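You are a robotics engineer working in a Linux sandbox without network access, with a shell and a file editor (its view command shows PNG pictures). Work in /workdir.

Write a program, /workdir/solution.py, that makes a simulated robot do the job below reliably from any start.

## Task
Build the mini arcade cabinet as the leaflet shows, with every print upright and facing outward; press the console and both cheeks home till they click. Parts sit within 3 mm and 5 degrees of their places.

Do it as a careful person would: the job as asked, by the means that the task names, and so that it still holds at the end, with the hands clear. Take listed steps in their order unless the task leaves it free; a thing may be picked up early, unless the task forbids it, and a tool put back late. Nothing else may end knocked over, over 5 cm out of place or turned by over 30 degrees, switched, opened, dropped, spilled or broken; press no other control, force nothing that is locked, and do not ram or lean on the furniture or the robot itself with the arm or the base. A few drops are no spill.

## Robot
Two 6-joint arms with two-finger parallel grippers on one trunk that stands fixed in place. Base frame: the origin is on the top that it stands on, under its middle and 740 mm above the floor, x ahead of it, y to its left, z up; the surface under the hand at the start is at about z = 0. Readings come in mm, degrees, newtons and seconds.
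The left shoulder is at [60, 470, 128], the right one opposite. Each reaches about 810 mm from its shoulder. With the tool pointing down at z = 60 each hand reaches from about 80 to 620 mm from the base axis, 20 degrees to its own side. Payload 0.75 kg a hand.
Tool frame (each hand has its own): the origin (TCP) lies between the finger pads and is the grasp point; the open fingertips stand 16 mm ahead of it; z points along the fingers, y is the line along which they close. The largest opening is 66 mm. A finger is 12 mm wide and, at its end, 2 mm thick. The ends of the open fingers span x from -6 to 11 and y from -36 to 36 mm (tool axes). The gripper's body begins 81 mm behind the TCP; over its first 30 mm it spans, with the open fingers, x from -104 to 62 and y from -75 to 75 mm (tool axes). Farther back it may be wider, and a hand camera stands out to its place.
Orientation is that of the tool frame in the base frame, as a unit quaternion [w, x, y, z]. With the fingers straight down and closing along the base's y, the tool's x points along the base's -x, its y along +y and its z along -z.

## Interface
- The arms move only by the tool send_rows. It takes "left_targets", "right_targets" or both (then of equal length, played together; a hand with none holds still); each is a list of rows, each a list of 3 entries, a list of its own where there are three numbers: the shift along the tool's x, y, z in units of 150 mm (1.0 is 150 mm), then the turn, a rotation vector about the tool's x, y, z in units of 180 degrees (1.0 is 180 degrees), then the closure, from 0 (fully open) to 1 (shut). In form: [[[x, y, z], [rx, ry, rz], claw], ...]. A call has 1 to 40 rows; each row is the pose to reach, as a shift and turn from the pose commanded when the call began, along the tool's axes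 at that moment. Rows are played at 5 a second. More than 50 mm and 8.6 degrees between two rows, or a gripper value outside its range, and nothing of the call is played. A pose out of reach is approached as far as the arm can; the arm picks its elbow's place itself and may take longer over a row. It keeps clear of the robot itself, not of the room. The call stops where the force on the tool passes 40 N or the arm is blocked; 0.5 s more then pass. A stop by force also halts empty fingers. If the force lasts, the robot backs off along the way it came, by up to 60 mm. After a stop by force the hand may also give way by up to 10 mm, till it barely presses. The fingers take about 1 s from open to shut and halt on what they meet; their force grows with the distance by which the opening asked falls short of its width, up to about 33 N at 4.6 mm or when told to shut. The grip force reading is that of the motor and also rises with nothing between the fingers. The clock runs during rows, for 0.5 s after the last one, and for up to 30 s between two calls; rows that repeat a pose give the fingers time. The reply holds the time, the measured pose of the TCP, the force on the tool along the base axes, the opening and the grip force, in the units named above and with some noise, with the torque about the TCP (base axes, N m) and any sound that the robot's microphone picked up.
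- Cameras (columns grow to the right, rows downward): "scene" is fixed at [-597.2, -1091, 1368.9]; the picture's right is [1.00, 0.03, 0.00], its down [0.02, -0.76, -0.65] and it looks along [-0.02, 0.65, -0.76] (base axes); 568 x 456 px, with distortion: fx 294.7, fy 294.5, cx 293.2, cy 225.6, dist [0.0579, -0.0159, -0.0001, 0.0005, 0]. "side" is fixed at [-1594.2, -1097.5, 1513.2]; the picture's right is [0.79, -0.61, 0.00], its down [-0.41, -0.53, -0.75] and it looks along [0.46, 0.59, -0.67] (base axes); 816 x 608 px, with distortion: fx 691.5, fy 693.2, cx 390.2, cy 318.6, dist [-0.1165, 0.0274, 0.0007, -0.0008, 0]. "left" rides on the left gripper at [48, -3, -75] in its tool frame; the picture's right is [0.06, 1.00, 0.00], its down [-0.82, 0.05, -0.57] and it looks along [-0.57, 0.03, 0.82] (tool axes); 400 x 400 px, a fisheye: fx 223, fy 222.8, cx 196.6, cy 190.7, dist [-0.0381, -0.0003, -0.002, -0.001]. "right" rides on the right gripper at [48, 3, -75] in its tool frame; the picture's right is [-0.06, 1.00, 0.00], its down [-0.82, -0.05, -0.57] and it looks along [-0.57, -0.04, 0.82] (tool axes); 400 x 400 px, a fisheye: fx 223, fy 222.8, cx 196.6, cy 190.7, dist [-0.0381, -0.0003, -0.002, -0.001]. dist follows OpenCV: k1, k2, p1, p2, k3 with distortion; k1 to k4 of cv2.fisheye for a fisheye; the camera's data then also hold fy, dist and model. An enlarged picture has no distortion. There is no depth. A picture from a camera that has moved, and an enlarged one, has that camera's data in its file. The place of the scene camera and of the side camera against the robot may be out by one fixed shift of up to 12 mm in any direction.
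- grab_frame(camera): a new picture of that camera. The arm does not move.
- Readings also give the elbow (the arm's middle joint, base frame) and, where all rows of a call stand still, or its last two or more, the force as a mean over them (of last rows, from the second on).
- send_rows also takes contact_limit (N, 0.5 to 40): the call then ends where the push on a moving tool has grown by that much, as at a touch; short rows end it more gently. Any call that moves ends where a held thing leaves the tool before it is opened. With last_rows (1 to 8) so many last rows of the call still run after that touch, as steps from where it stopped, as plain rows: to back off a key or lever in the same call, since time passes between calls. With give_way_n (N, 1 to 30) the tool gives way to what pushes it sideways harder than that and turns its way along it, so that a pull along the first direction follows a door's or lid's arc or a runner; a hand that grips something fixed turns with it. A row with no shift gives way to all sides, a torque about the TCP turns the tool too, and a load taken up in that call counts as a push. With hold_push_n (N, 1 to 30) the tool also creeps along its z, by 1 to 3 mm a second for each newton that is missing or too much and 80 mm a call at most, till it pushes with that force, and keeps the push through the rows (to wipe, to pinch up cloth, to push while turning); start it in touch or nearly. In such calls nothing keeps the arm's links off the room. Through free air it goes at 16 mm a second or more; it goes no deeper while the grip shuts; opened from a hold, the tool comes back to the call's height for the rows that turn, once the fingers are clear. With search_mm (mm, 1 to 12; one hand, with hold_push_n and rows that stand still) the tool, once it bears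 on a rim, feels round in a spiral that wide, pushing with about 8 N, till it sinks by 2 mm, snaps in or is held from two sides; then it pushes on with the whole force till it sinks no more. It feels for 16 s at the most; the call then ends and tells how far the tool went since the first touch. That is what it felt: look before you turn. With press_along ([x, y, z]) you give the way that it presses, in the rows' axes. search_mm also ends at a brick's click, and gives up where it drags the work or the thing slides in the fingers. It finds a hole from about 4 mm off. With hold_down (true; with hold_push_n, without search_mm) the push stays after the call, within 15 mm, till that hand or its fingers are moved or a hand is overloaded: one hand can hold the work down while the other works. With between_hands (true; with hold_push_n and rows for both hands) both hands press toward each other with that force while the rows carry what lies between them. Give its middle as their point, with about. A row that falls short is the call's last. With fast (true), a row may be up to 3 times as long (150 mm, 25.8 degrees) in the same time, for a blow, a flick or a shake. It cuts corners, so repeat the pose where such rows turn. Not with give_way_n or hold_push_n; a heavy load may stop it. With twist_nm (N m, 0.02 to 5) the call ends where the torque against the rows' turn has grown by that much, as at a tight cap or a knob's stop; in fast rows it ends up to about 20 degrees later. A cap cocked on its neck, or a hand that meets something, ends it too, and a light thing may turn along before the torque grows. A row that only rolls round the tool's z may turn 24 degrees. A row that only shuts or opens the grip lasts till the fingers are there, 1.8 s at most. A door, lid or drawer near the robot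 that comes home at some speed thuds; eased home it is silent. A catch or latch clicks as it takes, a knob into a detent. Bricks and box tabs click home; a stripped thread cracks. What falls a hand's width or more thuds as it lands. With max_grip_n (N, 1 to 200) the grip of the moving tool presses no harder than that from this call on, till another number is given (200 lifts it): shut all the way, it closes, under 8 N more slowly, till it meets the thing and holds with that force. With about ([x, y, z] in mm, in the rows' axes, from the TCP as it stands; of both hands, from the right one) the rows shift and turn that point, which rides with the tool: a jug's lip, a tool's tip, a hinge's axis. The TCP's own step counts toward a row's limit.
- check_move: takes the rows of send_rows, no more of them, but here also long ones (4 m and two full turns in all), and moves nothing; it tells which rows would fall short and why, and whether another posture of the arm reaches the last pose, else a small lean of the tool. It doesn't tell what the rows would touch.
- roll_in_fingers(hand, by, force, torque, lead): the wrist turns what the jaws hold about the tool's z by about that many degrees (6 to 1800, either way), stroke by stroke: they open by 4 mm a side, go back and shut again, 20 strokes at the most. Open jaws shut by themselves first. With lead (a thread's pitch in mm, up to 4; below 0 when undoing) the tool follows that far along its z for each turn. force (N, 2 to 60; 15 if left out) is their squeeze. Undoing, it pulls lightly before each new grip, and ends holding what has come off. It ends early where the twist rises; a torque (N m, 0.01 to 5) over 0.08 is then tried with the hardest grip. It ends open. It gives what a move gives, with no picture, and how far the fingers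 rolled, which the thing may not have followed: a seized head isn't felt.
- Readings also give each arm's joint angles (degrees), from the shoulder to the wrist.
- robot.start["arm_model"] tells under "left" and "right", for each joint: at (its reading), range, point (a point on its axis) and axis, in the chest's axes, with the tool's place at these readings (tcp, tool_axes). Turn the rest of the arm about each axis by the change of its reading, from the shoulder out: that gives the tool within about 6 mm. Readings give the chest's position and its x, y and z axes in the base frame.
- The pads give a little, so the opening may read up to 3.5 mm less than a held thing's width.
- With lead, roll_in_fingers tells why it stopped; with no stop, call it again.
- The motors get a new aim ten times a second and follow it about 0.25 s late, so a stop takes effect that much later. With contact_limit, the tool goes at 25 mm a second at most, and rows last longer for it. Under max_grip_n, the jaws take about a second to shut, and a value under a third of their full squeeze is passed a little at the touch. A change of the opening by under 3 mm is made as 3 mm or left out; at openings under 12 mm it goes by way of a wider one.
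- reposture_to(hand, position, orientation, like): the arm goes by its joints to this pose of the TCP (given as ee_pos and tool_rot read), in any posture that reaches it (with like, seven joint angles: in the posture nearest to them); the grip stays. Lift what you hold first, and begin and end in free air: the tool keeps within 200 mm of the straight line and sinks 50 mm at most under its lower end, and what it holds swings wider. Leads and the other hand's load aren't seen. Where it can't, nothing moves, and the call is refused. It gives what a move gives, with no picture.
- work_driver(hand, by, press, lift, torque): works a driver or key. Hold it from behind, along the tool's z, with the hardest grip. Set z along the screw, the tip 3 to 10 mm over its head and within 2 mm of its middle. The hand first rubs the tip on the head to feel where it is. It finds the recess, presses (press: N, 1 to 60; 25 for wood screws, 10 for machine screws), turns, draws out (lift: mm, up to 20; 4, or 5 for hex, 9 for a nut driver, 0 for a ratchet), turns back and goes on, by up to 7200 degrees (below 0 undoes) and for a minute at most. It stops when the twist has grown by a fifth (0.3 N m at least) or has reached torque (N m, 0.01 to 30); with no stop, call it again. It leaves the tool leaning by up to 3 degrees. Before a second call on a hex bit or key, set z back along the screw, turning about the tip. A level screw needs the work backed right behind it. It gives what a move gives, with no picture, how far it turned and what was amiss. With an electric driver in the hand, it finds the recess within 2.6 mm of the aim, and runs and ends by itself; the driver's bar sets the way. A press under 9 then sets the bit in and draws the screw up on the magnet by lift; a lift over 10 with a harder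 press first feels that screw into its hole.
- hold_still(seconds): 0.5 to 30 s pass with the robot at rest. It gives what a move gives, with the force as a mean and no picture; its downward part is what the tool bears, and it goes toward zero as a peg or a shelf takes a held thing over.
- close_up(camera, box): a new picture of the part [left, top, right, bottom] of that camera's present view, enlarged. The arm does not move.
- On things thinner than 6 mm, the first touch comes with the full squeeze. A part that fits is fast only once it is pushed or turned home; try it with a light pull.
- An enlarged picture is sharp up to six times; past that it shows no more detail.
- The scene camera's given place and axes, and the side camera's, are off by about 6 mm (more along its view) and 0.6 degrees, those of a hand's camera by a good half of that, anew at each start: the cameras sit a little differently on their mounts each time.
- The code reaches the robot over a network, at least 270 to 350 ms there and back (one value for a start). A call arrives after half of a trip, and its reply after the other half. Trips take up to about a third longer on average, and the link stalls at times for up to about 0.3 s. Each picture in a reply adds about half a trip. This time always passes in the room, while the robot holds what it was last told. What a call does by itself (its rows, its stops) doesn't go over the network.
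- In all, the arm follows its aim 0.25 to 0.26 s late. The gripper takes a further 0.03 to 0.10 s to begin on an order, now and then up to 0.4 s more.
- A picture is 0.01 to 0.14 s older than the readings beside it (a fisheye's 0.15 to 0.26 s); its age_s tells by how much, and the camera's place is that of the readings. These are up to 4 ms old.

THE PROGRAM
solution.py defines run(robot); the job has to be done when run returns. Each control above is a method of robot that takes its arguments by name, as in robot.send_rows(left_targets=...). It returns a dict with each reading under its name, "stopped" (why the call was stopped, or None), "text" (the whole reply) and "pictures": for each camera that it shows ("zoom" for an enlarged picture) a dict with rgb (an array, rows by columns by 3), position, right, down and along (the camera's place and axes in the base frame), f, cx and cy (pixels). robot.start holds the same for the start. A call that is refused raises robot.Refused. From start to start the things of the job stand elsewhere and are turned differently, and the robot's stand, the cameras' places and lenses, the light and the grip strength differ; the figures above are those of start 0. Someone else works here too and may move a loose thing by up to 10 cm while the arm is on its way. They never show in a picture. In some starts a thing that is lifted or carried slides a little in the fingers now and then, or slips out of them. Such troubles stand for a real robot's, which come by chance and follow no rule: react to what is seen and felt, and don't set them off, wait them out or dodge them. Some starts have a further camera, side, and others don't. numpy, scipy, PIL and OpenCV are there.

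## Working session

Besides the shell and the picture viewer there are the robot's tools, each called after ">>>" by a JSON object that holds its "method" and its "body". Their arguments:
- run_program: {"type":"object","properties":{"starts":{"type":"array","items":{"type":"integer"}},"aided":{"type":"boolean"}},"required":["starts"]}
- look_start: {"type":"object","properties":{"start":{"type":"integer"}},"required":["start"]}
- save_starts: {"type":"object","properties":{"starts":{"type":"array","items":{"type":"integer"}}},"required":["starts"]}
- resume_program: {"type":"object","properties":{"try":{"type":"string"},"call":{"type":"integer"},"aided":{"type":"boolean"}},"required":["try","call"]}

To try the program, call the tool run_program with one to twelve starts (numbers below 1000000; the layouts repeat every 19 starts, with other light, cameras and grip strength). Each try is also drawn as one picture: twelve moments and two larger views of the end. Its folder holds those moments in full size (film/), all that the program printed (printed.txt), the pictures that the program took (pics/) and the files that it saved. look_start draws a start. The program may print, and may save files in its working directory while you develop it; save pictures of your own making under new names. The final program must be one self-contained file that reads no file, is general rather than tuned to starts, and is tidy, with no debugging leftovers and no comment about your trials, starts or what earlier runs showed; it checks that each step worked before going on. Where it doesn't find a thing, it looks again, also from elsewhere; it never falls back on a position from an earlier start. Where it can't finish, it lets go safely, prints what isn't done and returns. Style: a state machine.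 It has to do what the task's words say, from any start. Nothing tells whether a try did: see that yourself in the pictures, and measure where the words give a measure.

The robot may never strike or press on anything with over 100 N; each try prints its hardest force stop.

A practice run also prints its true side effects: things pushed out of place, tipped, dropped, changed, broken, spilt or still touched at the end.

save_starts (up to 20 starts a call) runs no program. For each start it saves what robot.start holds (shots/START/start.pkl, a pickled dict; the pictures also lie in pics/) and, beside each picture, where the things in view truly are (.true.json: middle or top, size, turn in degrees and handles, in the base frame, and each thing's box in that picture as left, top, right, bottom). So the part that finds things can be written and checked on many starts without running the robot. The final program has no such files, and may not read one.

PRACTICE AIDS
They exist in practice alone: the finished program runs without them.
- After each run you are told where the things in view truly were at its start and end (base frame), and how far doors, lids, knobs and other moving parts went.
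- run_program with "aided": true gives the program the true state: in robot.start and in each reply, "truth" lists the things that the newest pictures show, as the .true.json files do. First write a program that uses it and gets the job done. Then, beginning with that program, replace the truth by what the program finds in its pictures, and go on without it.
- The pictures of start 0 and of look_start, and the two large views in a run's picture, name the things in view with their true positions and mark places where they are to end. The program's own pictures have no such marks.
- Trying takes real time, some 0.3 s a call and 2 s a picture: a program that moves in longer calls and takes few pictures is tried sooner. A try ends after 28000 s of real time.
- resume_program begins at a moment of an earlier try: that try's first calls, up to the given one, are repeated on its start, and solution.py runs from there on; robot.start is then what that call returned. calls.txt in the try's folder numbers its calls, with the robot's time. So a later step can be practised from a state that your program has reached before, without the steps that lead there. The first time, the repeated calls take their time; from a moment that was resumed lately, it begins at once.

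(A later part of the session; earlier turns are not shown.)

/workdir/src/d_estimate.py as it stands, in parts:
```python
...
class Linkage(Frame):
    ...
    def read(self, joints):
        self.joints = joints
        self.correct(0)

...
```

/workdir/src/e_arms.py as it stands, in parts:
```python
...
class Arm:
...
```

```bash
cd /workdir; cat src/f_bench.py; cat dev/mock.py dev/post.py build.sh
```

```text
# --------------------------------------------------------------------------
# Planning where the arms go and where they look from.
# --------------------------------------------------------------------------


class Bench:
    """The robot and what is known of the things before it."""

    def __init__(self, robot):
        self.robot, self.reply, self.fresh = robot, robot.start, True
        self.estimate = Estimate()
        self.left, self.right = self.arms = Arm(self, "left"), Arm(self, "right")
        self.things = []
        self.unknown_height = 150.0
        self.clicks = 0
        self.rng = np.random.default_rng(0)

    def add(self, name, shape):
        self.things.append(Thing(self.estimate, name, shape))
        return self.things[-1]

    def call(self, control, **arguments):
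        self.reply, self.fresh = getattr(self.robot, control)(**arguments), True
        for arm in self.arms:
            arm.read(self.reply)
        self.clicks += bool(re.search(r"heard:.*(snap|click)", self.reply["text"]))
        return self.reply

    def freshen(self):
        """Makes sure that the readings are as new as the picture about to be taken, for the arms creep."""
        if not self.fresh:
            self.call("hold_still", seconds=0.5)
        self.fresh = False

    def other(self, arm):
        return self.left if arm is self.right else self.right

    def nearer(self, point):
        """The nearer one of the empty hands."""
        return min(self.arms, key=lambda arm: (bool(arm.load), abs(arm.shoulder[1] - point[1])))

    def gaps(self, arm, joints, skip=(), width=None, beside=None):
        """An arm's distance from each obstacle in each posture; beside are the other arm's postures to allow for."""
        centres, radii = arm.balls(joints, width)
        x, y, z = centres.transpose(2, 0, 1)
        ground = np.interp(z - radii - self.unknown_height, [-500, 12, 70, 1000], [-500, 12, 22, 950]) + radii
        mast = np.minimum(np.hypot(x, y) - 26, np.maximum(np.hypot(x, y) - 56, z - 100))
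        gaps = [ground, mast, np.minimum(450 + 0.4 * z, 560) - x]
        gaps += [np.maximum(np.hypot(x - one.shoulder[0], y - one.shoulder[1]) - 85, z - 190) for one in self.arms]
        gaps += [thing.shape.distance(thing.place(), centres) for thing in self.things
                 if thing not in (*skip, self.left.load, self.right.load)]
        partner = self.other(arm)
        for posture in [partner.joints] if beside is None else beside:
            others, sizes = partner.balls(posture)
            gaps.append((cdist(centres.reshape(-1, 3), others[0]) - sizes - 5).min(1).reshape(x.shape))
        return (np.array(gaps) - radii).min(2)

    def clearance(self, *arguments, **options):
        return self.gaps(*arguments, **options).min(0)

    def find_way(self, arm, goal, margin=22.0):
        """Postures that lead to a goal clear of everything known: two random trees, grown till they meet."""
        ends = np.array([arm.joints, goal])
        at_ends = np.minimum(self.gaps(arm, ends), 14)[:, None] - 2
        tips = link_frames(arm.shoulder, ends)[-1][:, :3, 3]

        def steps(a, b):
            return int(np.max(abs(b - a) / [2, 2, 3, 5, 5, 9])) + 2

        def clear(a, b):
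            way = np.linspace(a, b, steps(a, b))
            distances = cdist(link_frames(arm.shoulder, way)[-1][:, :3, 3], tips)
            return (self.gaps(arm, way) >= np.minimum(margin, (at_ends + 0.12 * distances).min(2))).all()

        def shortened(way):
            if len(way) < 3:
                return way
            farthest = next((k for k in range(len(way) - 1, 1, -1) if clear(way[0], way[k])), 1)
            return way[:1] + shortened(way[farthest:])

        if clear(*ends):
            return [goal]
        trees = [[[end]] for end in ends]
        for attempt in range(1500):
            side = attempt % 2
            branch = trees[side][self.rng.integers(len(trees[side]))]
            size = min(30 + 3 * attempt, self.rng.uniform(20, 150))
            tool = link_frames(arm.shoulder, branch[-1])[-1]
            via = solve_joints(arm.shoulder, shift(*size * (0.5 * self.rng.normal(size=3) + 0.7 * UP)) @ tool)
            via += self.rng.uniform(0, 1, 6) ** 5 * (ends[1 - side] - via)
            if within_range(via) and via[1] > min(-5, *ends[:, 1]) and clear(branch[-1], via):
                trees[side].append(branch + [via])
                nearest = min(trees[1 - side], key=lambda other: steps(via, other[-1]))
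                if clear(via, nearest[-1]):
                    way = branch + [via] + nearest[::-1]
                    LOG("  way", arm.name, attempt, at_ends.min(0)[0], goal)
                    return shortened(way[::-1] if side else way)[1:]
        raise Trouble(f"there is no clear way for the {arm.name} arm")

    def travel(self, arm, goal):
        arm.move(*self.find_way(arm, goal), stride=22 if arm.load else 32, rest=1)

    def park(self, arm):
        side = np.sign(arm.shoulder[1])
        rest = arm.joints_for(pose(turn([0, 0, -30 * side]) @ turn([0, 180, 0]), (320, 330 * side, 270)))
        if abs(rest - arm.joints).max() > 6:
            self.travel(arm, rest)

    def viewpoint(self, arm, points, toward, distance, beside=None, scene=None):
        """A free posture from which a hand's camera sees these points, from near one of these directions."""
        middle = np.mean(points, axis=0)
        grid = np.meshgrid(np.arange(0, 360, 15), (12, 22, 33, 45, 58, 72, 84), (1, 1.25, 1.6), (8, 27),
                           np.arange(0, 360, 30))
        bearing, rise, farther, raised, roll = (values.ravel() for values in grid)
        facing = Rotation.from_euler("ZYZ", np.c_[bearing, -90 - rise, roll], degrees=True)
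        outward = -facing.apply(UP)
        cameras = np.tile(np.eye(4), (len(bearing), 1, 1))
        cameras[:, :3, :3] = (facing * Rotation.from_rotvec(np.outer(raised, [-RAD, 0, 0]))).as_matrix()
        cameras[:, :3, 3] = middle + outward * (distance * farther)[:, None]
        joints = arm.joints_for(cameras @ inverse(arm.camera.local))
        astray = np.arccos(np.clip(outward @ unit(np.atleast_2d(toward)).T, -1, 1)).min(1) / RAD
        costs = (astray + 30 * (farther - 1) + 10 * (raised < 15)
                 + 0.04 * abs(joints - arm.joints).sum(1) + 0.05 * abs(joints[:, 3]))
        chosen = np.flatnonzero(within_range(joints, 4) & (joints[:, 1] > -5) & (abs(joints[:, [0, 3]]) < 105).all(1))
        chosen = chosen[np.argsort(costs[chosen])][:2500]
        chosen = chosen[self.clearance(arm, joints[chosen], beside=beside) > 18] if len(chosen) else []
        scene = scene or [(thing.shape, thing.place()) for thing in self.things]
        best, hidden = None, {}
        for k in chosen:
            if best is not None and costs[k] >= costs[best]:
                break
            eye = tuple(cameras[k, :3, 3].round())
            if eye not in hidden:
                rays = np.subtract(points, eye)
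                depth = trace([(shape, inverse(shift(*eye)) @ place) for shape, place in scene], unit(rays), UP)[0]
                hidden[eye] = np.mean(depth < np.linalg.norm(rays, axis=1) - 6)
            costs[k] += 90 * hidden[eye]
            if best is None or costs[k] < costs[best]:
                best = k
        if best is None:
            raise Trouble(f"the {arm.name} arm has no free place to look from")
        LOG("  view", arm.name, bearing[best], rise[best], farther[best], raised[best], roll[best], costs[best], astray[best])
        return joints[best]

    def pin_place(self, arm, board, near):
        """A free tool pose in which an arm's shut fingers stand on a tray, as near to a point as can be."""
        count, room = 6000, board.shape.half[:2] - 12
        spots = carry(board.place(), np.c_[self.rng.uniform(-room, room, (count, 2)), np.full(count, 5)])
        angles = self.rng.uniform((-180, 130, -180), 180, (count, 3))
        tools = np.tile(np.eye(4), (count, 1, 1))
        tools[:, :3, :3], tools[:, :3, 3] = Rotation.from_euler("ZYZ", angles, degrees=True).as_matrix(), spots
        tools = tools @ inverse(FINGERTIPS)
        low, high = (arm.joints_for(shift(z=height) @ tools) for height in (12, 40))
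        costs = np.linalg.norm(spots - near, axis=1) + abs(low[:, 3]) - angles[:, 1]
        for k in np.argsort(costs):
            if within_range(np.array([low[k], high[k]]), 4).all() and self.clearance(arm, [low[k], high[k]], [board]).min() > 10:
                LOG("  pin", spots[k], angles[k], low[k])
                return tools[k]
        raise Trouble(f"the {arm.name} hand cannot reach the {board.name}")

    def face(self, arm, point, toward, distance, skip=()):
        """Brings a hand's camera to look at a point, with the other arm out of the way."""
        self.park(self.other(arm))
        scene = [(thing.shape, thing.place()) for thing in self.things if thing not in skip]
        self.travel(arm, self.viewpoint(arm, [point], toward, distance, scene=scene))


# --------------------------------------------------------------------------
# Finding things and keeping track of them.
# --------------------------------------------------------------------------


def level(frame, height=0.0):
    return flat_pose(frame[0, 3], frame[1, 3], height, yaw_of(frame))


Trial = namedtuple("Trial", "merit share sightings")


class Eyes:
    LOOKOUTS = [(200, 0), (190, 235), (190, -235), (200, -1), (70, -235), (310, -235), (90, 235), (300, 235),
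                (200, -120), (200, 120), (220, -360), (220, 360)]

    def __init__(self, bench):
        self.bench, self.estimate = bench, bench.estimate

    def look(self, arm, things, middle=None, radius=None, loose=()):
        """Takes a picture and corrects the estimate by it. Returns the share of each thing's outline in it.

        Only the loose things are sought farther off, and believed if they are found to have moved.
        """
        estimate, picture = self.estimate, arm.picture(middle, radius)
        sightings = estimate.measure(arm.camera, picture, things)
        for thing in loose:
            if sightings[thing].share < 0.8:
                wider = estimate.measure(arm.camera, picture, [thing], SHOVE)[thing]
                if wider.share > max(sightings[thing].share + 0.08, SURE):
                    sightings[thing] = wider
        RECORD(arm, picture, sightings)
        believed = {thing: sighting for thing, sighting in sightings.items()
                    if (thing in loose and sighting.share >= SURE) or not estimate.surprises(arm.camera, thing, sighting)}
        LOG("   ignored", [getattr(thing, "name", "finger") for thing in things if thing not in believed]) if len(believed) < len(things) else 0
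        estimate.absorb(arm.camera, believed)
        return [believed[thing].share if thing in believed else 0.0 for thing in things]

    def look_at(self, arm, thing):
        """Looks at a thing together with what it stands in. Returns the share of each."""
        group = [thing.parent, thing] if isinstance(thing.parent, Thing) else [thing]
        return self.look(arm, group, thing.middle(), 1.15 * np.linalg.norm(thing.shape.half) + 5, group[:1])

    def try_place(self, arm, picture, thing, place, spread):
        """Fits a thing and its riders to a picture near a place."""
        thing.put(arm.camera, inverse(arm.camera.place()) @ place, spread)
        group = [*thing.riders(), thing]
        sightings = self.estimate.measure(arm.camera, picture, group)
        share = np.mean(sorted(sighting.share for sighting in sightings.values())[-3:])
        scene = self.estimate.scene(arm.camera.place(), group[::-1])
        scene[:len(group)] = [(one.shape, sightings[one].pose) for one in group[::-1]]
        return Trial(share - stray_share(picture, scene, arm.camera.place()[2, :3]), share, sightings)

    def accept(self, arm, thing, sightings):
        """Puts a thing where it was sighted. A broad one that looks level stands flat on the table."""
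        place = arm.camera.place() @ sightings[thing].pose
        if thing.shape.half[:2].min() > 50 and (tilt_of(place) < 2.5 or self.bench.unknown_height):
            thing.put(None, level(place), doubt(40, 0.3, 0.1, 20))
        else:
            thing.put(None, place, doubt(40, 40, 20, 20))
        self.estimate.absorb(arm.camera, sightings)

    def identify(self, arm, thing, places):
        """Decides by an enlarged picture at which of these places, and which way round, a thing stands."""
        middle = thing.shape.middle
        radius = np.linalg.norm(thing.shape.half)
        picture = arm.picture(carry(places[0], middle + 50 * UP * bool(thing.riders())), 1.1 * radius + 10)
        about_face = shift(*middle) @ flat_pose(0, 0, 0, 180) @ shift(*-middle)
        trials = [self.try_place(arm, picture, thing, place @ way, doubt(3, 3, 1.5, 3))
                  for place in places for way in (np.eye(4), about_face)]
        best = max(trials, key=lambda trial: trial.merit)
        LOG("  identify", thing.name, [f"{trial.share:.2f}/{trial.merit:.2f}" for trial in trials])
        RECORD(arm, picture, best.sightings)
        if best.share < SURE:
            thing.forget()
            return False
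        self.accept(arm, thing, best.sightings)
        return True

    def recognise(self, arm, thing, around, reach):
        """Searches the hand camera's whole view for a thing."""
        thing.forget()
        picture, camera = arm.picture(), arm.camera.place()
        group = [(thing.shape, np.eye(4))] + [(rider.shape, rider.local) for rider in thing.riders()]
        rated = []
        for score, place in search(picture, camera, group, self.estimate.scene(camera), around, reach):
            trial = self.try_place(arm, picture, thing, place, doubt(5, 7, 2.5, 5))
            if score > 0.12 and trial.share > 0.35:
                rated.append((score + trial.share, camera @ trial.sightings[thing].pose))
        thing.forget()
        rated.sort(key=lambda entry: -entry[0])
        LOG("  recognise", thing.name, [(round(float(a), 2), *p[:2, 3].round().astype(int).tolist()) for a, p in rated[:4]])
        places = [place for rating, place in rated if rating > rated[0][0] - 0.25]
        while places:
            near = [apart(place, places[0])[0] < 25 for place in places]
            if self.identify(arm, thing, [place for place, close in zip(places, near) if close]):
                return True
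            places = [place for place, close in zip(places, near) if not close]
        return False

    def locate(self, thing, near):
        """Looks for a thing from one place after the other, beginning near a point."""
        for x, y in sorted(self.LOOKOUTS, key=lambda spot: np.hypot(*np.subtract(spot, near[:2]))):
            arm = self.bench.nearer((x, y))
            self.bench.face(arm, (x, y, 20), [0, 0.3 * np.sign(arm.shoulder[1]), 1], 320, self.bench.things[1:])
            if self.recognise(arm, thing, (x, y), 160):
                LOG("found", thing.name, thing.place()[:3, 3], yaw_of(thing.place()))
                return
        raise Trouble(f"the {thing.name} is not to be seen standing anywhere")

    def examine(self, thing, sides):
        """Measures a thing anew from one of these directions (in its own axes); seeks it if it has moved."""
        for _ in range(3):
            place, middle, holder = thing.place(), thing.middle(), thing.parent
            if middle[2] < -100:
                self.locate(thing, middle)
                continue
            arm = self.bench.nearer(middle)
            self.bench.face(arm, middle, np.array(sides) @ place[:3, :3].T, 190, [thing])
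            if holder:
                holder_share, share = self.look_at(arm, thing)
                if share >= SURE:
                    return
                if holder_share >= SURE:
                    thing.put(None, place, SHOVE)
                else:
                    self.locate(holder, middle)
            elif self.identify(arm, thing, [thing.place()]):
                return
            elif not self.recognise(arm, thing, middle, 80):
                self.locate(thing, middle)

    def locate_board(self, arm, board):
        """Finds the leaflet, which leans at the far side of the table, so that the arms can keep off it."""
        for toward in ([-1, 0.3, 0.9], [-1, 0.7, 1.2]):
            self.bench.face(arm, (490, 0, 120), toward, 400)
            picture = arm.picture()
            trials = [self.try_place(arm, picture, board, flat_pose(x, y, 0, -90), doubt(22, 1, 0.3, 10))
                      for x in (470, 510, 550) for y in range(-120, 121, 48)]
            _, share, sightings = max(trials, key=lambda trial: trial.share)
            RECORD(arm, picture, sightings)
            board.put(None, level(arm.camera.place() @ sightings[board].pose), NUDGE)
            LOG("found", board.name, board.place()[:3, 3], yaw_of(board.place()))
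            if share >= SURE:
                return


"""Kinematic stand-in for planning tests: perfect sightings, no physics."""
import sys,pickle,json,glob,time,io,contextlib,os
os.chdir('/tmp')
src=open('/workdir/solution.py').read(); exec(compile(src,'/workdir/solution.py','exec'))
SHO=dict(left=np.array([60,470,128.]),right=np.array([60,-470,128.]))
FULL={'cabinet plinth':'plinth','battery pack':'battery','control console':'console','yellow side cheek':'yellow cheek','black side cheek':'black cheek','service panel':'service panel','screen panel':'screen panel','marquee roof':'roof','cabinet parts tray':'tray','panel rack':'rack','mini cabinet leaflet':'leaflet'}
class Mock:
    class Refused(Exception): pass
    def __init__(s,n):
        s.start=pickle.load(open(f'/workdir/shots/{n}/start.pkl','rb')); s.truth={FULL[t['name']]:t for f in glob.glob(f'/workdir/shots/{n}/pics/*.true.json') for t in json.load(open(f))['things'] if t['name'] in FULL}
        s.T={h:pose(Rotation.from_quat(np.roll(s.start[h+'_tool_rot'],-1)).as_matrix(),s.start[h+'_ee_pos']) for h in('left','right')}; s.w=dict(left=66,right=66); s.t=0; s.pics=0; s.calls=0; s.q={h:solve_joints(SHO[h],T) for h,T in s.T.items()}; s.elbow=0
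    def reply(s):
        r=dict(s.start,stopped=None,text='',time=float(s.t)); s.calls+=1
        for h in s.T: T=link_frames(SHO[h],s.q[h])[-1]; r[h+'_ee_pos']=T[:3,3].tolist(); r[h+'_tool_rot']=np.roll(Rotation.from_matrix(T[:3,:3]).as_quat(),1).tolist(); r[h+'_width']=s.w[h]
        r['text']='time heard: snap'; return r
    def send_rows(s,**k):
        for h in s.T:
            rows=k.get(h+'_targets')
            if rows:
                last=T0=s.T[h]; assert len(rows)<=40
                for a,b,c in rows:
                    T=T0@twist_pose(np.r_[np.array(a)*150,np.array(b)*180]); d=apart(last,T); assert d[0]<50 and d[1]<8.6,d; last=T
                    c_=solve_joints(SHO[h],T); s.q[h]=np.clip(s.q[h],c_-Arm.PLAY*.5,c_+Arm.PLAY*.5); s.elbow=max(s.elbow,link_frames(SHO[h],c_)[1][1,3])
                s.T[h]=T; s.w[h]=max(66*(1-c),s.job.grip.width if s.job.grip and s.job.arm and s.job.arm.name==h else 0); s.t+=.2*len(rows)+.9
        return s.reply()
    def reposture_to(s,**k): return s.reply()
    def hold_still(s,**k): return s.reply()
    def close_up(s,camera,box): s.pics+=1; return dict(pictures=dict(zoom=s.start['pictures'][camera]))
    def grab_frame(s,camera): s.pics+=1; return s.start
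    def place(s,thing): t=s.truth[thing.name]; return flat_pose(*t['centre'][:2],t['foot_top_z'][0],t['yaw'])@shift(*-thing.shape.middle[:2]*(thing.name!='leaflet'))
Arm.PLAY=Arm.PLAY*0
Estimate.measure=lambda self,camera,picture,frames,slack=None:{f:Sighting(f.place_in(camera),np.zeros(6),np.eye(6)*.05,.9) for f in frames}
def search(picture,camera,group,others,around,reach): return [(1,m.place([t for t in m.job.bench.things if t.shape is group[0][0]][0]))]
def RECORD(*a): pass
def stray_share(*a): return 0
_lb=Eyes.locate_board
def lb(self,arm,board): _lb(self,arm,board); board.put(None,m.place(board),NUDGE)
Eyes.locate_board=lb
if __name__=='__main__':
  for n in map(int,sys.argv[1:]):
    m=Mock(n%19); t=time.time(); out=LOGFILE=io.StringIO()
    with contextlib.redirect_stdout(out):
        try:
            m.job=Job(m)
            if n>=19:
                for a in m.job.bench.arms: a.linkage.correct(np.random.default_rng(n+len(a.name)).normal(size=6)*[.5,.6,.6,2.2,1,2.2])
            m.job.run(); res=f'done {m.job.done}'
        except Exception: res=traceback.format_exc()[-600:]
    L=out.getvalue(); open(f'/tmp/mock{n}.txt','w').write(L); print(n,res,round(m.t),m.pics,m.calls,round(time.time()-t),round(m.elbow),[l for l in L.split('\n') if l.startswith(('site','In the'))][:3],flush=True)

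import pickle, time, traceback, os
np.set_printoptions(suppress=True, precision=1, linewidth=200, floatmode="fixed")
DEV = dict(rec=[], calls=[], lines=0)
def LOG(*a): DEV["lines"] += 1; print(*[f"{x:.1f}" if isinstance(x, float) else np.array(x) if isinstance(x, tuple) else x for x in a], file=LOGFILE, flush=True)
LOGFILE = open("log.txt", "w")
def RECORD(arm, picture, out):
    camera, frames = arm.camera, list(out)
    nm = lambda f: getattr(f, "name", "").split(" ")[0] or ("hand" if len(f.shape.solids) == 4 else "finger%d" % np.sign(f.shape.middle[1]))
    rest = [f for f in camera.estimate.frames if f.shape and f not in frames]
    LOG("  pic", len(DEV["rec"]), arm.name[0], " ".join(f"{nm(f)}:{(x.share or 0):.2f}({apart(f.place_in(camera), x.pose)[0]:.1f},{apart(f.place_in(camera), x.pose)[1]:.1f})" for f, x in out.items()))
    DEV["rec"].append(dict(jpg=cv2.imencode(".png", picture.rgb.astype(np.uint8))[1], lens={k: v for k, v in vars(picture).items() if k not in ("rgb", "smooth")}, up=camera.place()[2, :3], n=len(frames), cam=camera.place(),
        prior=[f.place_in(camera) for f in frames], scene=[(nm(f), out[f].pose) for f in frames] + [(nm(f), f.place_in(camera)) for f in rest], shares=[out[f].share or 0 for f in frames]))
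_call = Bench.call
def call(self, control, **kw):
    r = _call(self, control, **kw)
    DEV["calls"].append(dict(control=control, kw={k: len(v) if k.endswith("targets") else v for k, v in kw.items()}, time=r["time"], line=DEV["lines"], **{a.name: dict(cmd=solve_joints(a.shoulder, a.command), q=a.joints, tool=a.tool.place(), F=a.force, T=a.torque, w=a.width, opening=a.opening, g=r[a.name + "_grip_force"], push=a.push, load=a.load and a.load.name) for a in self.arms}))
    extra = [l for l in r["text"].split("\n") if not l.startswith(("time", "left_", "right_", "chest", "left joints", "right joints", "stops so far")) and not (control == "hold_still" and "heard" not in l)]
    if extra: LOG("   !!", r["time"], extra)
    return r
Bench.call = call
main = run
def run(robot):
    try: main(robot)
    except Exception: print(traceback.format_exc()[-700:])
    finally:
        pickle.dump(DEV["rec"], open("rec.pkl", "wb")); pickle.dump(DEV["calls"], open("calls.pkl", "wb")); LOG("cpu", time.process_time())
#!/bin/sh
# dev build: ./build.sh ; final build: ./build.sh final
cd /workdir
if [ "$1" = final ]; then cat src/*.py | grep -v '^ *\(LOG\|RECORD\)(' > solution.py; else cat src/*.py dev/post.py > solution.py; fi
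python -c "compile(open('solution.py').read(),'s','exec')"
```

```bash
cd /workdir; export OMP_NUM_THREADS=1 OPENBLAS_NUM_THREADS=1
python - <<'E'
s=open('dev/mock.py').read()
s=s.replace("if __name__=='__main__':","""_lower=Arm.lower
def lower(self,point,goal,height,stride): return _lower(self,point,goal,1 if height==-10 else height,stride)
Arm.lower=lower
if __name__=='__main__':""")
open('dev/mock.py','w').write(s)
E
./build.sh; (timeout 550 python dev/mock.py 19 27 28 30 > /tmp/m1.txt &  timeout 550 python dev/mock.py 32 36 23 33 > /tmp/m2.txt; wait); cat /tmp/m1.txt /tmp/m2.txt
```

```text
19 done 8 643 104 412 15 512 ['site [195.0   5.0] -76.0 [15.0 15.0 15.0 15.0 13.9 12.7 14.5 15.0] 22.8']
27 done 8 657 102 416 15 507 ['site [195.0  20.0] -76.0 [15.0 13.0 14.6 15.0 15.0 14.0 14.5  9.6] 25.5']
28 done 8 652 103 415 15 510 ['site [195.0   5.0] -76.0 [15.0 15.0 15.0 15.0 13.9 13.7 14.5 15.0] 17.5']
30 done 8 639 103 414 15 510 ['site [165.0  10.0] -76.0 [15.0 15.0 15.0 15.0 15.0 13.2 14.5 14.6] 35.5']
32 done 8 624 103 412 15 516 ['site [195.0   5.0] -85.0 [15.0 15.0 15.0 15.0 14.0 10.4 14.5 15.0] 19.2']
36 done 8 662 104 414 15 508 ['site [195.0   5.0] -76.0 [15.0 15.0 15.0 15.0 14.3 13.7 14.5 14.5] 31.5']
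23 done 8 639 103 415 15 519 ['site [195.0  30.0] -76.0 [15.0 15.0 15.0 15.0 15.0  9.4 15.0 14.1] 37.7']
33 done 8 648 103 415 15 501 ['site [195.0  20.0] -76.0 [15.0 15.0 15.0 15.0 15.0 14.1 14.5 14.5] 24.0']
```

>>> {"method": "run_program", "body": {"starts": [19,27,28,30,32,36,26,31]}}

```text
start 19: the program ran to its end; ended at 897 s after 613 calls; force stops 0; side effects: none; picture: runs/014_start19/film.png
truly, at the start (base frame, mm): cabinet plinth middle [250.0, -10.0, 15.0], turned 42.0 degrees; battery pack middle [206.0, -260.0, 22.0], turned -90.0 degrees; service panel middle [163.0, 195.0, 74.0], turned -93.0 degrees; screen panel middle [119.0, 197.0, 49.0], turned -93.0 degrees; marquee roof middle [136.0, -260.0, 17.0], turned -90.0 degrees; control console middle [270.0, -228.0, 37.0], turned -106.0 degrees; yellow side cheek middle [236.0, 232.0, 80.0], turned -93.0 degrees; black side cheek middle [232.0, 152.0, 80.0], turned -93.0 degrees; mini cabinet leaflet middle [517.0, -62.0, 133.0], turned -85.0 degrees; panel rack middle [191.0, 194.0, 10.0], turned -93.0 degrees; cabinet parts tray middle [202.0, -260.0, 6.0], turned -90.0 degrees; yellow t-shirt middle [349.0, 467.0, 32.0], its own corners (two of the hem, then the upper outer ends) [[344.0, 546.0, 1.0], [353.0, 474.0, 1.0], [251.0, 418.0, 1.0], [426.0, 522.0, 1.0]], the middle of its top edge [327.0, 383.0, 5.0], 20% lying open
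truly, at the end (base frame, mm): cabinet plinth middle [200.0, 2.0, 15.0], turned -77.0 degrees; battery pack middle [223.0, 8.0, 37.0], turned 103.0 degrees; service panel middle [239.0, 11.0, 89.0], turned -77.0 degrees; screen panel middle [209.0, 3.0, 114.0], turned -77.0 degrees; marquee roof middle [219.0, 6.0, 163.0], turned -77.0 degrees; control console middle [180.0, -3.0, 52.0], turned -77.0 degrees; yellow side cheek middle [188.0, 43.0, 85.0], turned -77.0 degrees; black side cheek middle [207.0, -41.0, 85.0], turned -77.0 degrees; yellow t-shirt middle [349.0, 467.0, 32.0], its own corners (two of the hem, then the upper outer ends) [[344.0, 546.0, 1.0], [353.0, 474.0, 1.0], [251.0, 418.0, 1.0], [426.0, 522.0, 1.0]], the middle of its top edge [327.0, 383.0, 5.0], 20% lying open; cabinet parts tray middle [200.0, -263.0, 6.0], turned -90.0 degrees; panel rack middle [189.0, 198.0, 10.0], turned -93.0 degrees; mini cabinet leaflet middle [517.0, -62.0, 133.0], turned -85.0 degrees; yellow filament spool middle [630.0, 501.0, 90.0], turned -105.0 degrees; black filament spool middle [630.0, 505.0, 30.0], turned -65.0 degrees
In the state 'lift': the right arm was stopped: stopped in row 1 (right hand): the held thing left the tool; the commanded pose is now the measured one
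In the state 'lift': the left hand cannot reach the tray
The cabinet is built.

start 27: the program ran to its end; ended at 1053 s after 744 calls; force stops 0; side effects: none; picture: runs/014_start27/film.png
truly, at the start (base frame, mm): cabinet plinth middle [265.0, -25.0, 15.0], turned 8.0 degrees; battery pack middle [213.0, -316.0, 23.0], turned -111.0 degrees; service panel middle [175.0, 209.0, 74.0], turned -90.0 degrees; screen panel middle [131.0, 209.0, 49.0], turned -90.0 degrees; marquee roof middle [23.0, -262.0, 12.0], turned -108.0 degrees; control console middle [360.0, -205.0, 32.0], turned 63.0 degrees; yellow side cheek middle [246.0, 249.0, 80.0], turned -90.0 degrees; black side cheek middle [246.0, 169.0, 80.0], turned -90.0 degrees; panel rack middle [203.0, 209.0, 10.0], turned -90.0 degrees; yellow t-shirt middle [349.0, 467.0, 32.0], its own corners (two of the hem, then the upper outer ends) [[345.0, 546.0, 1.0], [353.0, 474.0, 1.0], [251.0, 418.0, 1.0], [426.0, 522.0, 1.0]], the middle of its top edge [327.0, 383.0, 5.0], 20% lying open; mini cabinet leaflet middle [523.0, -68.0, 133.0], turned -93.0 degrees; cabinet parts tray middle [200.0, -260.0, 6.0], turned -90.0 degrees; yellow filament spool middle [630.0, 501.0, 90.0], turned -105.0 degrees; black filament spool middle [630.0, 505.0, 30.0], turned -65.0 degrees
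truly, at the end (base frame, mm): cabinet plinth middle [197.0, 14.0, 15.0], turned -75.0 degrees; battery pack middle [220.0, 20.0, 37.0], turned -75.0 degrees; service panel middle [174.0, 210.0, 74.0], turned -90.0 degrees; screen panel middle [130.0, 209.0, 49.0], turned -90.0 degrees; marquee roof middle [23.0, -262.0, 12.0], turned -108.0 degrees; control console middle [178.0, 9.0, 52.0], turned -76.0 degrees; yellow side cheek middle [184.0, 55.0, 85.0], turned -75.0 degrees; black side cheek middle [245.0, 170.0, 80.0], turned -90.0 degrees; yellow t-shirt middle [349.0, 467.0, 32.0], its own corners (two of the hem, then the upper outer ends) [[345.0, 546.0, 1.0], [353.0, 474.0, 1.0], [251.0, 418.0, 1.0], [426.0, 522.0, 1.0]], the middle of its top edge [327.0, 383.0, 5.0], 20% lying open; cabinet parts tray middle [195.0, -262.0, 6.0], turned -79.0 degrees; panel rack middle [202.0, 210.0, 10.0], turned -90.0 degrees; mini cabinet leaflet middle [523.0, -68.0, 133.0], turned -93.0 degrees; yellow filament spool middle [630.0, 501.0, 90.0], turned -105.0 degrees; black filament spool middle [630.0, 505.0, 30.0], turned -65.0 degrees
In the state 'check': the yellow cheek is not seen in its seat
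In the state 'check': the yellow cheek has not clicked
In the state 'check': the yellow cheek has not clicked
In the state 'check': the yellow cheek has not clicked
In the state 'check': the yellow cheek has not clicked
In the state 'check': the yellow cheek has not clicked
In the state 'check': the yellow cheek has not clicked
In the state 'check': the yellow cheek has not clicked
In the state 'check': the yellow cheek has not clicked
In the state 'check': the yellow cheek has not clicked
In the state 'check': the yellow cheek has not clicked
Not done: yellow cheek, black cheek, service panel, screen panel, roof

start 28: the program ran to its end; ended at 842 s after 590 calls; force stops 0; side effects: none; picture: runs/014_start28/film.png
truly, at the start (base frame, mm): cabinet plinth middle [176.0, -27.0, 15.0], turned 37.0 degrees; battery pack middle [204.0, -260.0, 22.0], turned -90.0 degrees; service panel middle [157.0, 187.0, 74.0], turned -91.0 degrees; screen panel middle [113.0, 187.0, 49.0], turned -91.0 degrees; marquee roof middle [29.0, -229.0, 12.0], turned 98.0 degrees; control console middle [266.0, -250.0, 37.0], turned 61.0 degrees; yellow side cheek middle [228.0, 226.0, 80.0], turned -91.0 degrees; black side cheek middle [227.0, 146.0, 80.0], turned -91.0 degrees; mini cabinet leaflet middle [494.0, -48.0, 133.0], turned -110.0 degrees; panel rack middle [185.0, 187.0, 10.0], turned -91.0 degrees; cabinet parts tray middle [200.0, -260.0, 6.0], turned -90.0 degrees; yellow t-shirt middle [349.0, 467.0, 32.0], its own corners (two of the hem, then the upper outer ends) [[345.0, 546.0, 1.0], [353.0, 474.0, 1.0], [251.0, 418.0, 1.0], [426.0, 522.0, 1.0]], the middle of its top edge [327.0, 383.0, 5.0], 20% lying open
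truly, at the end (base frame, mm): cabinet plinth middle [197.0, 7.0, 15.0], turned -75.0 degrees; battery pack middle [220.0, 13.0, 37.0], turned 105.0 degrees; service panel middle [236.0, 18.0, 89.0], turned -75.0 degrees; screen panel middle [206.0, 8.0, 114.0], turned -75.0 degrees; marquee roof middle [216.0, 12.0, 163.0], turned -75.0 degrees; control console middle [178.0, 1.0, 52.0], turned -75.0 degrees; yellow side cheek middle [184.0, 47.0, 85.0], turned -75.0 degrees; black side cheek middle [206.0, -35.0, 85.0], turned -75.0 degrees; yellow t-shirt middle [349.0, 467.0, 32.0], its own corners (two of the hem, then the upper outer ends) [[345.0, 546.0, 1.0], [353.0, 474.0, 1.0], [251.0, 418.0, 1.0], [426.0, 522.0, 1.0]], the middle of its top edge [327.0, 383.0, 5.0], 20% lying open; cabinet parts tray middle [199.0, -262.0, 6.0], turned -90.0 degrees; panel rack middle [183.0, 192.0, 10.0], turned -90.0 degrees; mini cabinet leaflet middle [494.0, -48.0, 133.0], turned -110.0 degrees; yellow filament spool middle [630.0, 501.0, 90.0], turned -105.0 degrees; black filament spool middle [630.0, 505.0, 30.0], turned -65.0 degrees
In the state 'lift': the left hand cannot reach the tray
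The cabinet is built.

start 30: the program ran to its end; ended at 1031 s after 451 calls; force stops 0; side effects: none; picture: runs/014_start30/film.png
truly, at the start (base frame, mm): cabinet plinth middle [154.0, -60.0, 15.0], turned 154.0 degrees; battery pack middle [221.0, -266.0, 22.0], turned -81.0 degrees; service panel middle [157.0, 209.0, 74.0], turned -90.0 degrees; screen panel middle [113.0, 209.0, 49.0], turned -90.0 degrees; marquee roof middle [10.0, -266.0, 12.0], turned -86.0 degrees; control console middle [289.0, -255.0, 37.0], turned -81.0 degrees; yellow side cheek middle [228.0, 249.0, 80.0], turned -90.0 degrees; black side cheek middle [228.0, 169.0, 80.0], turned -90.0 degrees; mini cabinet leaflet middle [511.0, -4.0, 133.0], turned -105.0 degrees; panel rack middle [185.0, 209.0, 10.0], turned -90.0 degrees; cabinet parts tray middle [218.0, -267.0, 6.0], turned -81.0 degrees; yellow t-shirt middle [349.0, 467.0, 32.0], its own corners (two of the hem, then the upper outer ends) [[344.0, 546.0, 1.0], [353.0, 474.0, 1.0], [251.0, 418.0, 1.0], [426.0, 522.0, 1.0]], the middle of its top edge [327.0, 383.0, 5.0], 20% lying open
truly, at the end (base frame, mm): cabinet plinth middle [180.0, 12.0, 15.0], turned -76.0 degrees; battery pack middle [221.0, -266.0, 22.0], turned -81.0 degrees; service panel middle [157.0, 209.0, 74.0], turned -90.0 degrees; screen panel middle [113.0, 209.0, 49.0], turned -90.0 degrees; marquee roof middle [10.0, -266.0, 12.0], turned -86.0 degrees; control console middle [261.0, -243.0, 37.0], turned -74.0 degrees; yellow side cheek middle [228.0, 249.0, 80.0], turned -90.0 degrees; black side cheek middle [228.0, 169.0, 80.0], turned -90.0 degrees; yellow t-shirt middle [349.0, 467.0, 32.0], its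 own corners (two of the hem, then the upper outer ends) [[344.0, 546.0, 1.0], [353.0, 474.0, 1.0], [251.0, 418.0, 1.0], [426.0, 522.0, 1.0]], the middle of its top edge [327.0, 383.0, 5.0], 20% lying open; cabinet parts tray middle [218.0, -267.0, 6.0], turned -81.0 degrees; panel rack middle [185.0, 209.0, 10.0], turned -90.0 degrees; yellow filament spool middle [630.0, 501.0, 90.0], turned -105.0 degrees; mini cabinet leaflet middle [511.0, -4.0, 133.0], turned -105.0 degrees; black filament spool middle [630.0, 505.0, 30.0], turned -65.0 degrees
In the state 'find': the battery is not to be seen standing anywhere
In the state 'find': the battery is not to be seen standing anywhere
In the state 'find': the battery is not to be seen standing anywhere
In the state 'find': the battery is not to be seen standing anywhere
In the state 'find': the battery is not to be seen standing anywhere
In the state 'find': the battery is not to be seen standing anywhere
In the state 'find': the battery is not to be seen standing anywhere
In the state 'find': the battery is not to be seen standing anywhere
In the state 'find': the battery is not to be seen standing anywhere
In the state 'find': the battery is not to be seen standing anywhere
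In the state 'find': the battery is not to be seen standing anywhere
Not done: battery, console, yellow cheek, black cheek, service panel, screen panel, roof

start 32: the program ran to its end; ended at 863 s after 607 calls; force stops 0; side effects: none; picture: runs/014_start32/film.png
truly, at the start (base frame, mm): cabinet plinth middle [194.0, -24.0, 15.0], turned 129.0 degrees; battery pack middle [204.0, -260.0, 22.0], turned -90.0 degrees; service panel middle [157.0, 204.0, 74.0], turned -103.0 degrees; screen panel middle [114.0, 214.0, 49.0], turned -103.0 degrees; marquee roof middle [134.0, -260.0, 17.0], turned -90.0 degrees; control console middle [348.0, -206.0, 32.0], turned -97.0 degrees; yellow side cheek middle [235.0, 227.0, 80.0], turned -103.0 degrees; black side cheek middle [217.0, 149.0, 80.0], turned -103.0 degrees; mini cabinet leaflet middle [523.0, 10.0, 133.0], turned -83.0 degrees; yellow t-shirt middle [349.0, 467.0, 32.0], its own corners (two of the hem, then the upper outer ends) [[344.0, 546.0, 1.0], [353.0, 474.0, 1.0], [251.0, 418.0, 1.0], [426.0, 522.0, 1.0]], the middle of its top edge [327.0, 383.0, 5.0], 20% lying open; cabinet parts tray middle [200.0, -260.0, 6.0], turned -90.0 degrees; yellow filament spool middle [630.0, 501.0, 90.0], turned -105.0 degrees; panel rack middle [184.0, 198.0, 10.0], turned -103.0 degrees; black filament spool middle [630.0, 505.0, 30.0], turned -65.0 degrees
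truly, at the end (base frame, mm): cabinet plinth middle [170.0, 3.0, 15.0], turned -76.0 degrees; battery pack middle [194.0, 9.0, 37.0], turned -76.0 degrees; service panel middle [209.0, 13.0, 89.0], turned -76.0 degrees; screen panel middle [179.0, 6.0, 114.0], turned -76.0 degrees; marquee roof middle [189.0, 8.0, 163.0], turned -76.0 degrees; control console middle [151.0, -2.0, 52.0], turned -76.0 degrees; yellow side cheek middle [158.0, 44.0, 85.0], turned -76.0 degrees; black side cheek middle [179.0, -39.0, 85.0], turned -76.0 degrees; yellow t-shirt middle [349.0, 467.0, 32.0], its own corners (two of the hem, then the upper outer ends) [[344.0, 546.0, 1.0], [353.0, 474.0, 1.0], [251.0, 418.0, 1.0], [426.0, 522.0, 1.0]], the middle of its top edge [327.0, 383.0, 5.0], 20% lying open; cabinet parts tray middle [200.0, -260.0, 6.0], turned -90.0 degrees; panel rack middle [181.0, 204.0, 10.0], turned -103.0 degrees; yellow filament spool middle [630.0, 501.0, 90.0], turned -105.0 degrees; mini cabinet leaflet middle [523.0, 10.0, 133.0], turned -83.0 degrees; black filament spool middle [630.0, 505.0, 30.0], turned -65.0 degrees
The cabinet is built.

start 36: the program ran to its end; ended at 864 s after 591 calls; force stops 0; side effects: none; picture: runs/014_start36/film.png
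truly, at the start (base frame, mm): cabinet plinth middle [261.0, -31.0, 15.0], turned 109.0 degrees; battery pack middle [203.0, -266.0, 22.0], turned -90.0 degrees; service panel middle [172.0, 200.0, 74.0], turned -90.0 degrees; screen panel middle [128.0, 200.0, 49.0], turned -90.0 degrees; marquee roof middle [133.0, -266.0, 17.0], turned -90.0 degrees; control console middle [281.0, -286.0, 37.0], turned 93.0 degrees; yellow side cheek middle [243.0, 240.0, 80.0], turned -90.0 degrees; black side cheek middle [243.0, 160.0, 80.0], turned -90.0 degrees; mini cabinet leaflet middle [503.0, -17.0, 133.0], turned -99.0 degrees; panel rack middle [200.0, 200.0, 10.0], turned -90.0 degrees; cabinet parts tray middle [199.0, -266.0, 6.0], turned -90.0 degrees; yellow t-shirt middle [349.0, 467.0, 32.0], its own corners (two of the hem, then the upper outer ends) [[344.0, 546.0, 1.0], [353.0, 474.0, 1.0], [251.0, 418.0, 1.0], [426.0, 522.0, 1.0]], the middle of its top edge [327.0, 383.0, 5.0], 20% lying open
truly, at the end (base frame, mm): cabinet plinth middle [197.0, 11.0, 15.0], turned -75.0 degrees; battery pack middle [220.0, 17.0, 37.0], turned -76.0 degrees; service panel middle [236.0, 21.0, 89.0], turned -75.0 degrees; screen panel middle [206.0, 13.0, 114.0], turned -75.0 degrees; marquee roof middle [216.0, 16.0, 163.0], turned -75.0 degrees; control console middle [178.0, 6.0, 52.0], turned -75.0 degrees; yellow side cheek middle [184.0, 52.0, 85.0], turned -75.0 degrees; black side cheek middle [206.0, -31.0, 85.0], turned -75.0 degrees; yellow t-shirt middle [349.0, 467.0, 32.0], its own corners (two of the hem, then the upper outer ends) [[344.0, 546.0, 1.0], [353.0, 474.0, 1.0], [251.0, 418.0, 1.0], [426.0, 522.0, 1.0]], the middle of its top edge [327.0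, 383.0, 5.0], 20% lying open; cabinet parts tray middle [198.0, -268.0, 6.0], turned -90.0 degrees; panel rack middle [195.0, 210.0, 10.0], turned -90.0 degrees; yellow filament spool middle [630.0, 501.0, 90.0], turned -105.0 degrees; mini cabinet leaflet middle [503.0, -17.0, 133.0], turned -99.0 degrees; black filament spool middle [630.0, 505.0, 30.0], turned -65.0 degrees
The cabinet is built.

start 26: the program ran to its end; ended at 852 s after 575 calls; force stops 0; side effects: none; picture: runs/014_start26/film.png
truly, at the start (base frame, mm): cabinet plinth middle [242.0, -30.0, 15.0], turned -98.0 degrees; battery pack middle [240.0, -301.0, 22.0], turned -38.0 degrees; service panel middle [158.0, 207.0, 74.0], turned -103.0 degrees; screen panel middle [115.0, 217.0, 49.0], turned -103.0 degrees; marquee roof middle [120.0, -258.0, 17.0], turned -97.0 degrees; control console middle [352.0, -205.0, 32.0], turned 84.0 degrees; yellow side cheek middle [236.0, 229.0, 80.0], turned -103.0 degrees; black side cheek middle [217.0, 152.0, 80.0], turned -103.0 degrees; mini cabinet leaflet middle [537.0, -72.0, 133.0], turned -99.0 degrees; panel rack middle [185.0, 201.0, 10.0], turned -103.0 degrees; cabinet parts tray middle [185.0, -267.0, 6.0], turned -97.0 degrees; yellow t-shirt middle [349.0, 467.0, 32.0], its own corners (two of the hem, then the upper outer ends) [[344.0, 546.0, 1.0], [353.0, 474.0, 1.0], [251.0, 418.0, 1.0], [426.0, 522.0, 1.0]], the middle of its top edge [327.0, 383.0, 5.0], 20% lying open
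truly, at the end (base frame, mm): cabinet plinth middle [194.0, 10.0, 15.0], turned -73.0 degrees; battery pack middle [217.0, 17.0, 37.0], turned -73.0 degrees; service panel middle [233.0, 21.0, 89.0], turned -73.0 degrees; screen panel middle [203.0, 13.0, 114.0], turned -73.0 degrees; marquee roof middle [213.0, 15.0, 163.0], turned -73.0 degrees; control console middle [175.0, 4.0, 52.0], turned -73.0 degrees; yellow side cheek middle [180.0, 51.0, 85.0], turned -73.0 degrees; black side cheek middle [205.0, -32.0, 85.0], turned -73.0 degrees; yellow t-shirt middle [349.0, 467.0, 32.0], its own corners (two of the hem, then the upper outer ends) [[344.0, 546.0, 1.0], [353.0, 474.0, 1.0], [251.0, 418.0, 1.0], [426.0, 522.0, 1.0]], the middle of its top edge [327.0, 383.0, 5.0], 20% lying open; cabinet parts tray middle [185.0, -267.0, 6.0], turned -97.0 degrees; panel rack middle [181.0, 207.0, 10.0], turned -103.0 degrees; mini cabinet leaflet middle [537.0, -72.0, 133.0], turned -99.0 degrees; yellow filament spool middle [630.0, 501.0, 90.0], turned -105.0 degrees; black filament spool middle [630.0, 505.0, 30.0], turned -65.0 degrees
The cabinet is built.

start 31: the program ran to its end; ended at 1032 s after 740 calls; force stops 0; side effects: none; picture: runs/014_start31/film.png
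truly, at the start (base frame, mm): cabinet plinth middle [221.0, -26.0, 15.0], turned 157.0 degrees; battery pack middle [148.0, -314.0, 22.0], turned -102.0 degrees; service panel middle [169.0, 183.0, 74.0], turned -85.0 degrees; screen panel middle [125.0, 180.0, 49.0], turned -85.0 degrees; marquee roof middle [37.0, -211.0, 12.0], turned 86.0 degrees; control console middle [272.0, -260.0, 37.0], turned -90.0 degrees; yellow side cheek middle [236.0, 228.0, 80.0], turned -85.0 degrees; black side cheek middle [243.0, 149.0, 80.0], turned -85.0 degrees; mini cabinet leaflet middle [498.0, -52.0, 133.0], turned -81.0 degrees; yellow t-shirt middle [349.0, 467.0, 32.0], its own corners (two of the hem, then the upper outer ends) [[344.0, 546.0, 1.0], [353.0, 474.0, 1.0], [251.0, 418.0, 1.0], [426.0, 522.0, 1.0]], the middle of its top edge [327.0, 383.0, 5.0], 20% lying open; panel rack middle [197.0, 185.0, 10.0], turned -85.0 degrees; cabinet parts tray middle [200.0, -260.0, 6.0], turned -90.0 degrees; yellow filament spool middle [630.0, 501.0, 90.0], turned -105.0 degrees; black filament spool middle [630.0, 505.0, 30.0], turned -65.0 degrees
truly, at the end (base frame, mm): cabinet plinth middle [192.0, 8.0, 15.0], turned -77.0 degrees; battery pack middle [215.0, 13.0, 37.0], turned -77.0 degrees; service panel middle [168.0, 184.0, 74.0], turned -85.0 degrees; screen panel middle [124.0, 180.0, 49.0], turned -85.0 degrees; marquee roof middle [37.0, -211.0, 12.0], turned 86.0 degrees; control console middle [172.0, 3.0, 52.0], turned -77.0 degrees; yellow side cheek middle [180.0, 49.0, 85.0], turned -77.0 degrees; black side cheek middle [242.0, 150.0, 80.0], turned -85.0 degrees; yellow t-shirt middle [349.0, 467.0, 32.0], its own corners (two of the hem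, then the upper outer ends) [[344.0, 546.0, 1.0], [353.0, 474.0, 1.0], [251.0, 418.0, 1.0], [426.0, 522.0, 1.0]], the middle of its top edge [327.0, 383.0, 5.0], 20% lying open; cabinet parts tray middle [200.0, -261.0, 6.0], turned -90.0 degrees; panel rack middle [196.0, 186.0, 10.0], turned -85.0 degrees; mini cabinet leaflet middle [498.0, -52.0, 133.0], turned -81.0 degrees; yellow filament spool middle [630.0, 501.0, 90.0], turned -105.0 degrees; black filament spool middle [630.0, 505.0, 30.0], turned -65.0 degrees
In the state 'check': the yellow cheek is not seen in its seat
In the state 'check': the yellow cheek has not clicked
In the state 'check': the yellow cheek has not clicked
In the state 'check': the yellow cheek has not clicked
In the state 'check': the yellow cheek has not clicked
In the state 'check': the yellow cheek has not clicked
In the state 'check': the yellow cheek has not clicked
In the state 'check': the yellow cheek has not clicked
In the state 'check': the yellow cheek has not clicked
In the state 'check': the yellow cheek has not clicked
In the state 'check': the yellow cheek has not clicked
Not done: yellow cheek, black cheek, service panel, screen panel, roof
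```

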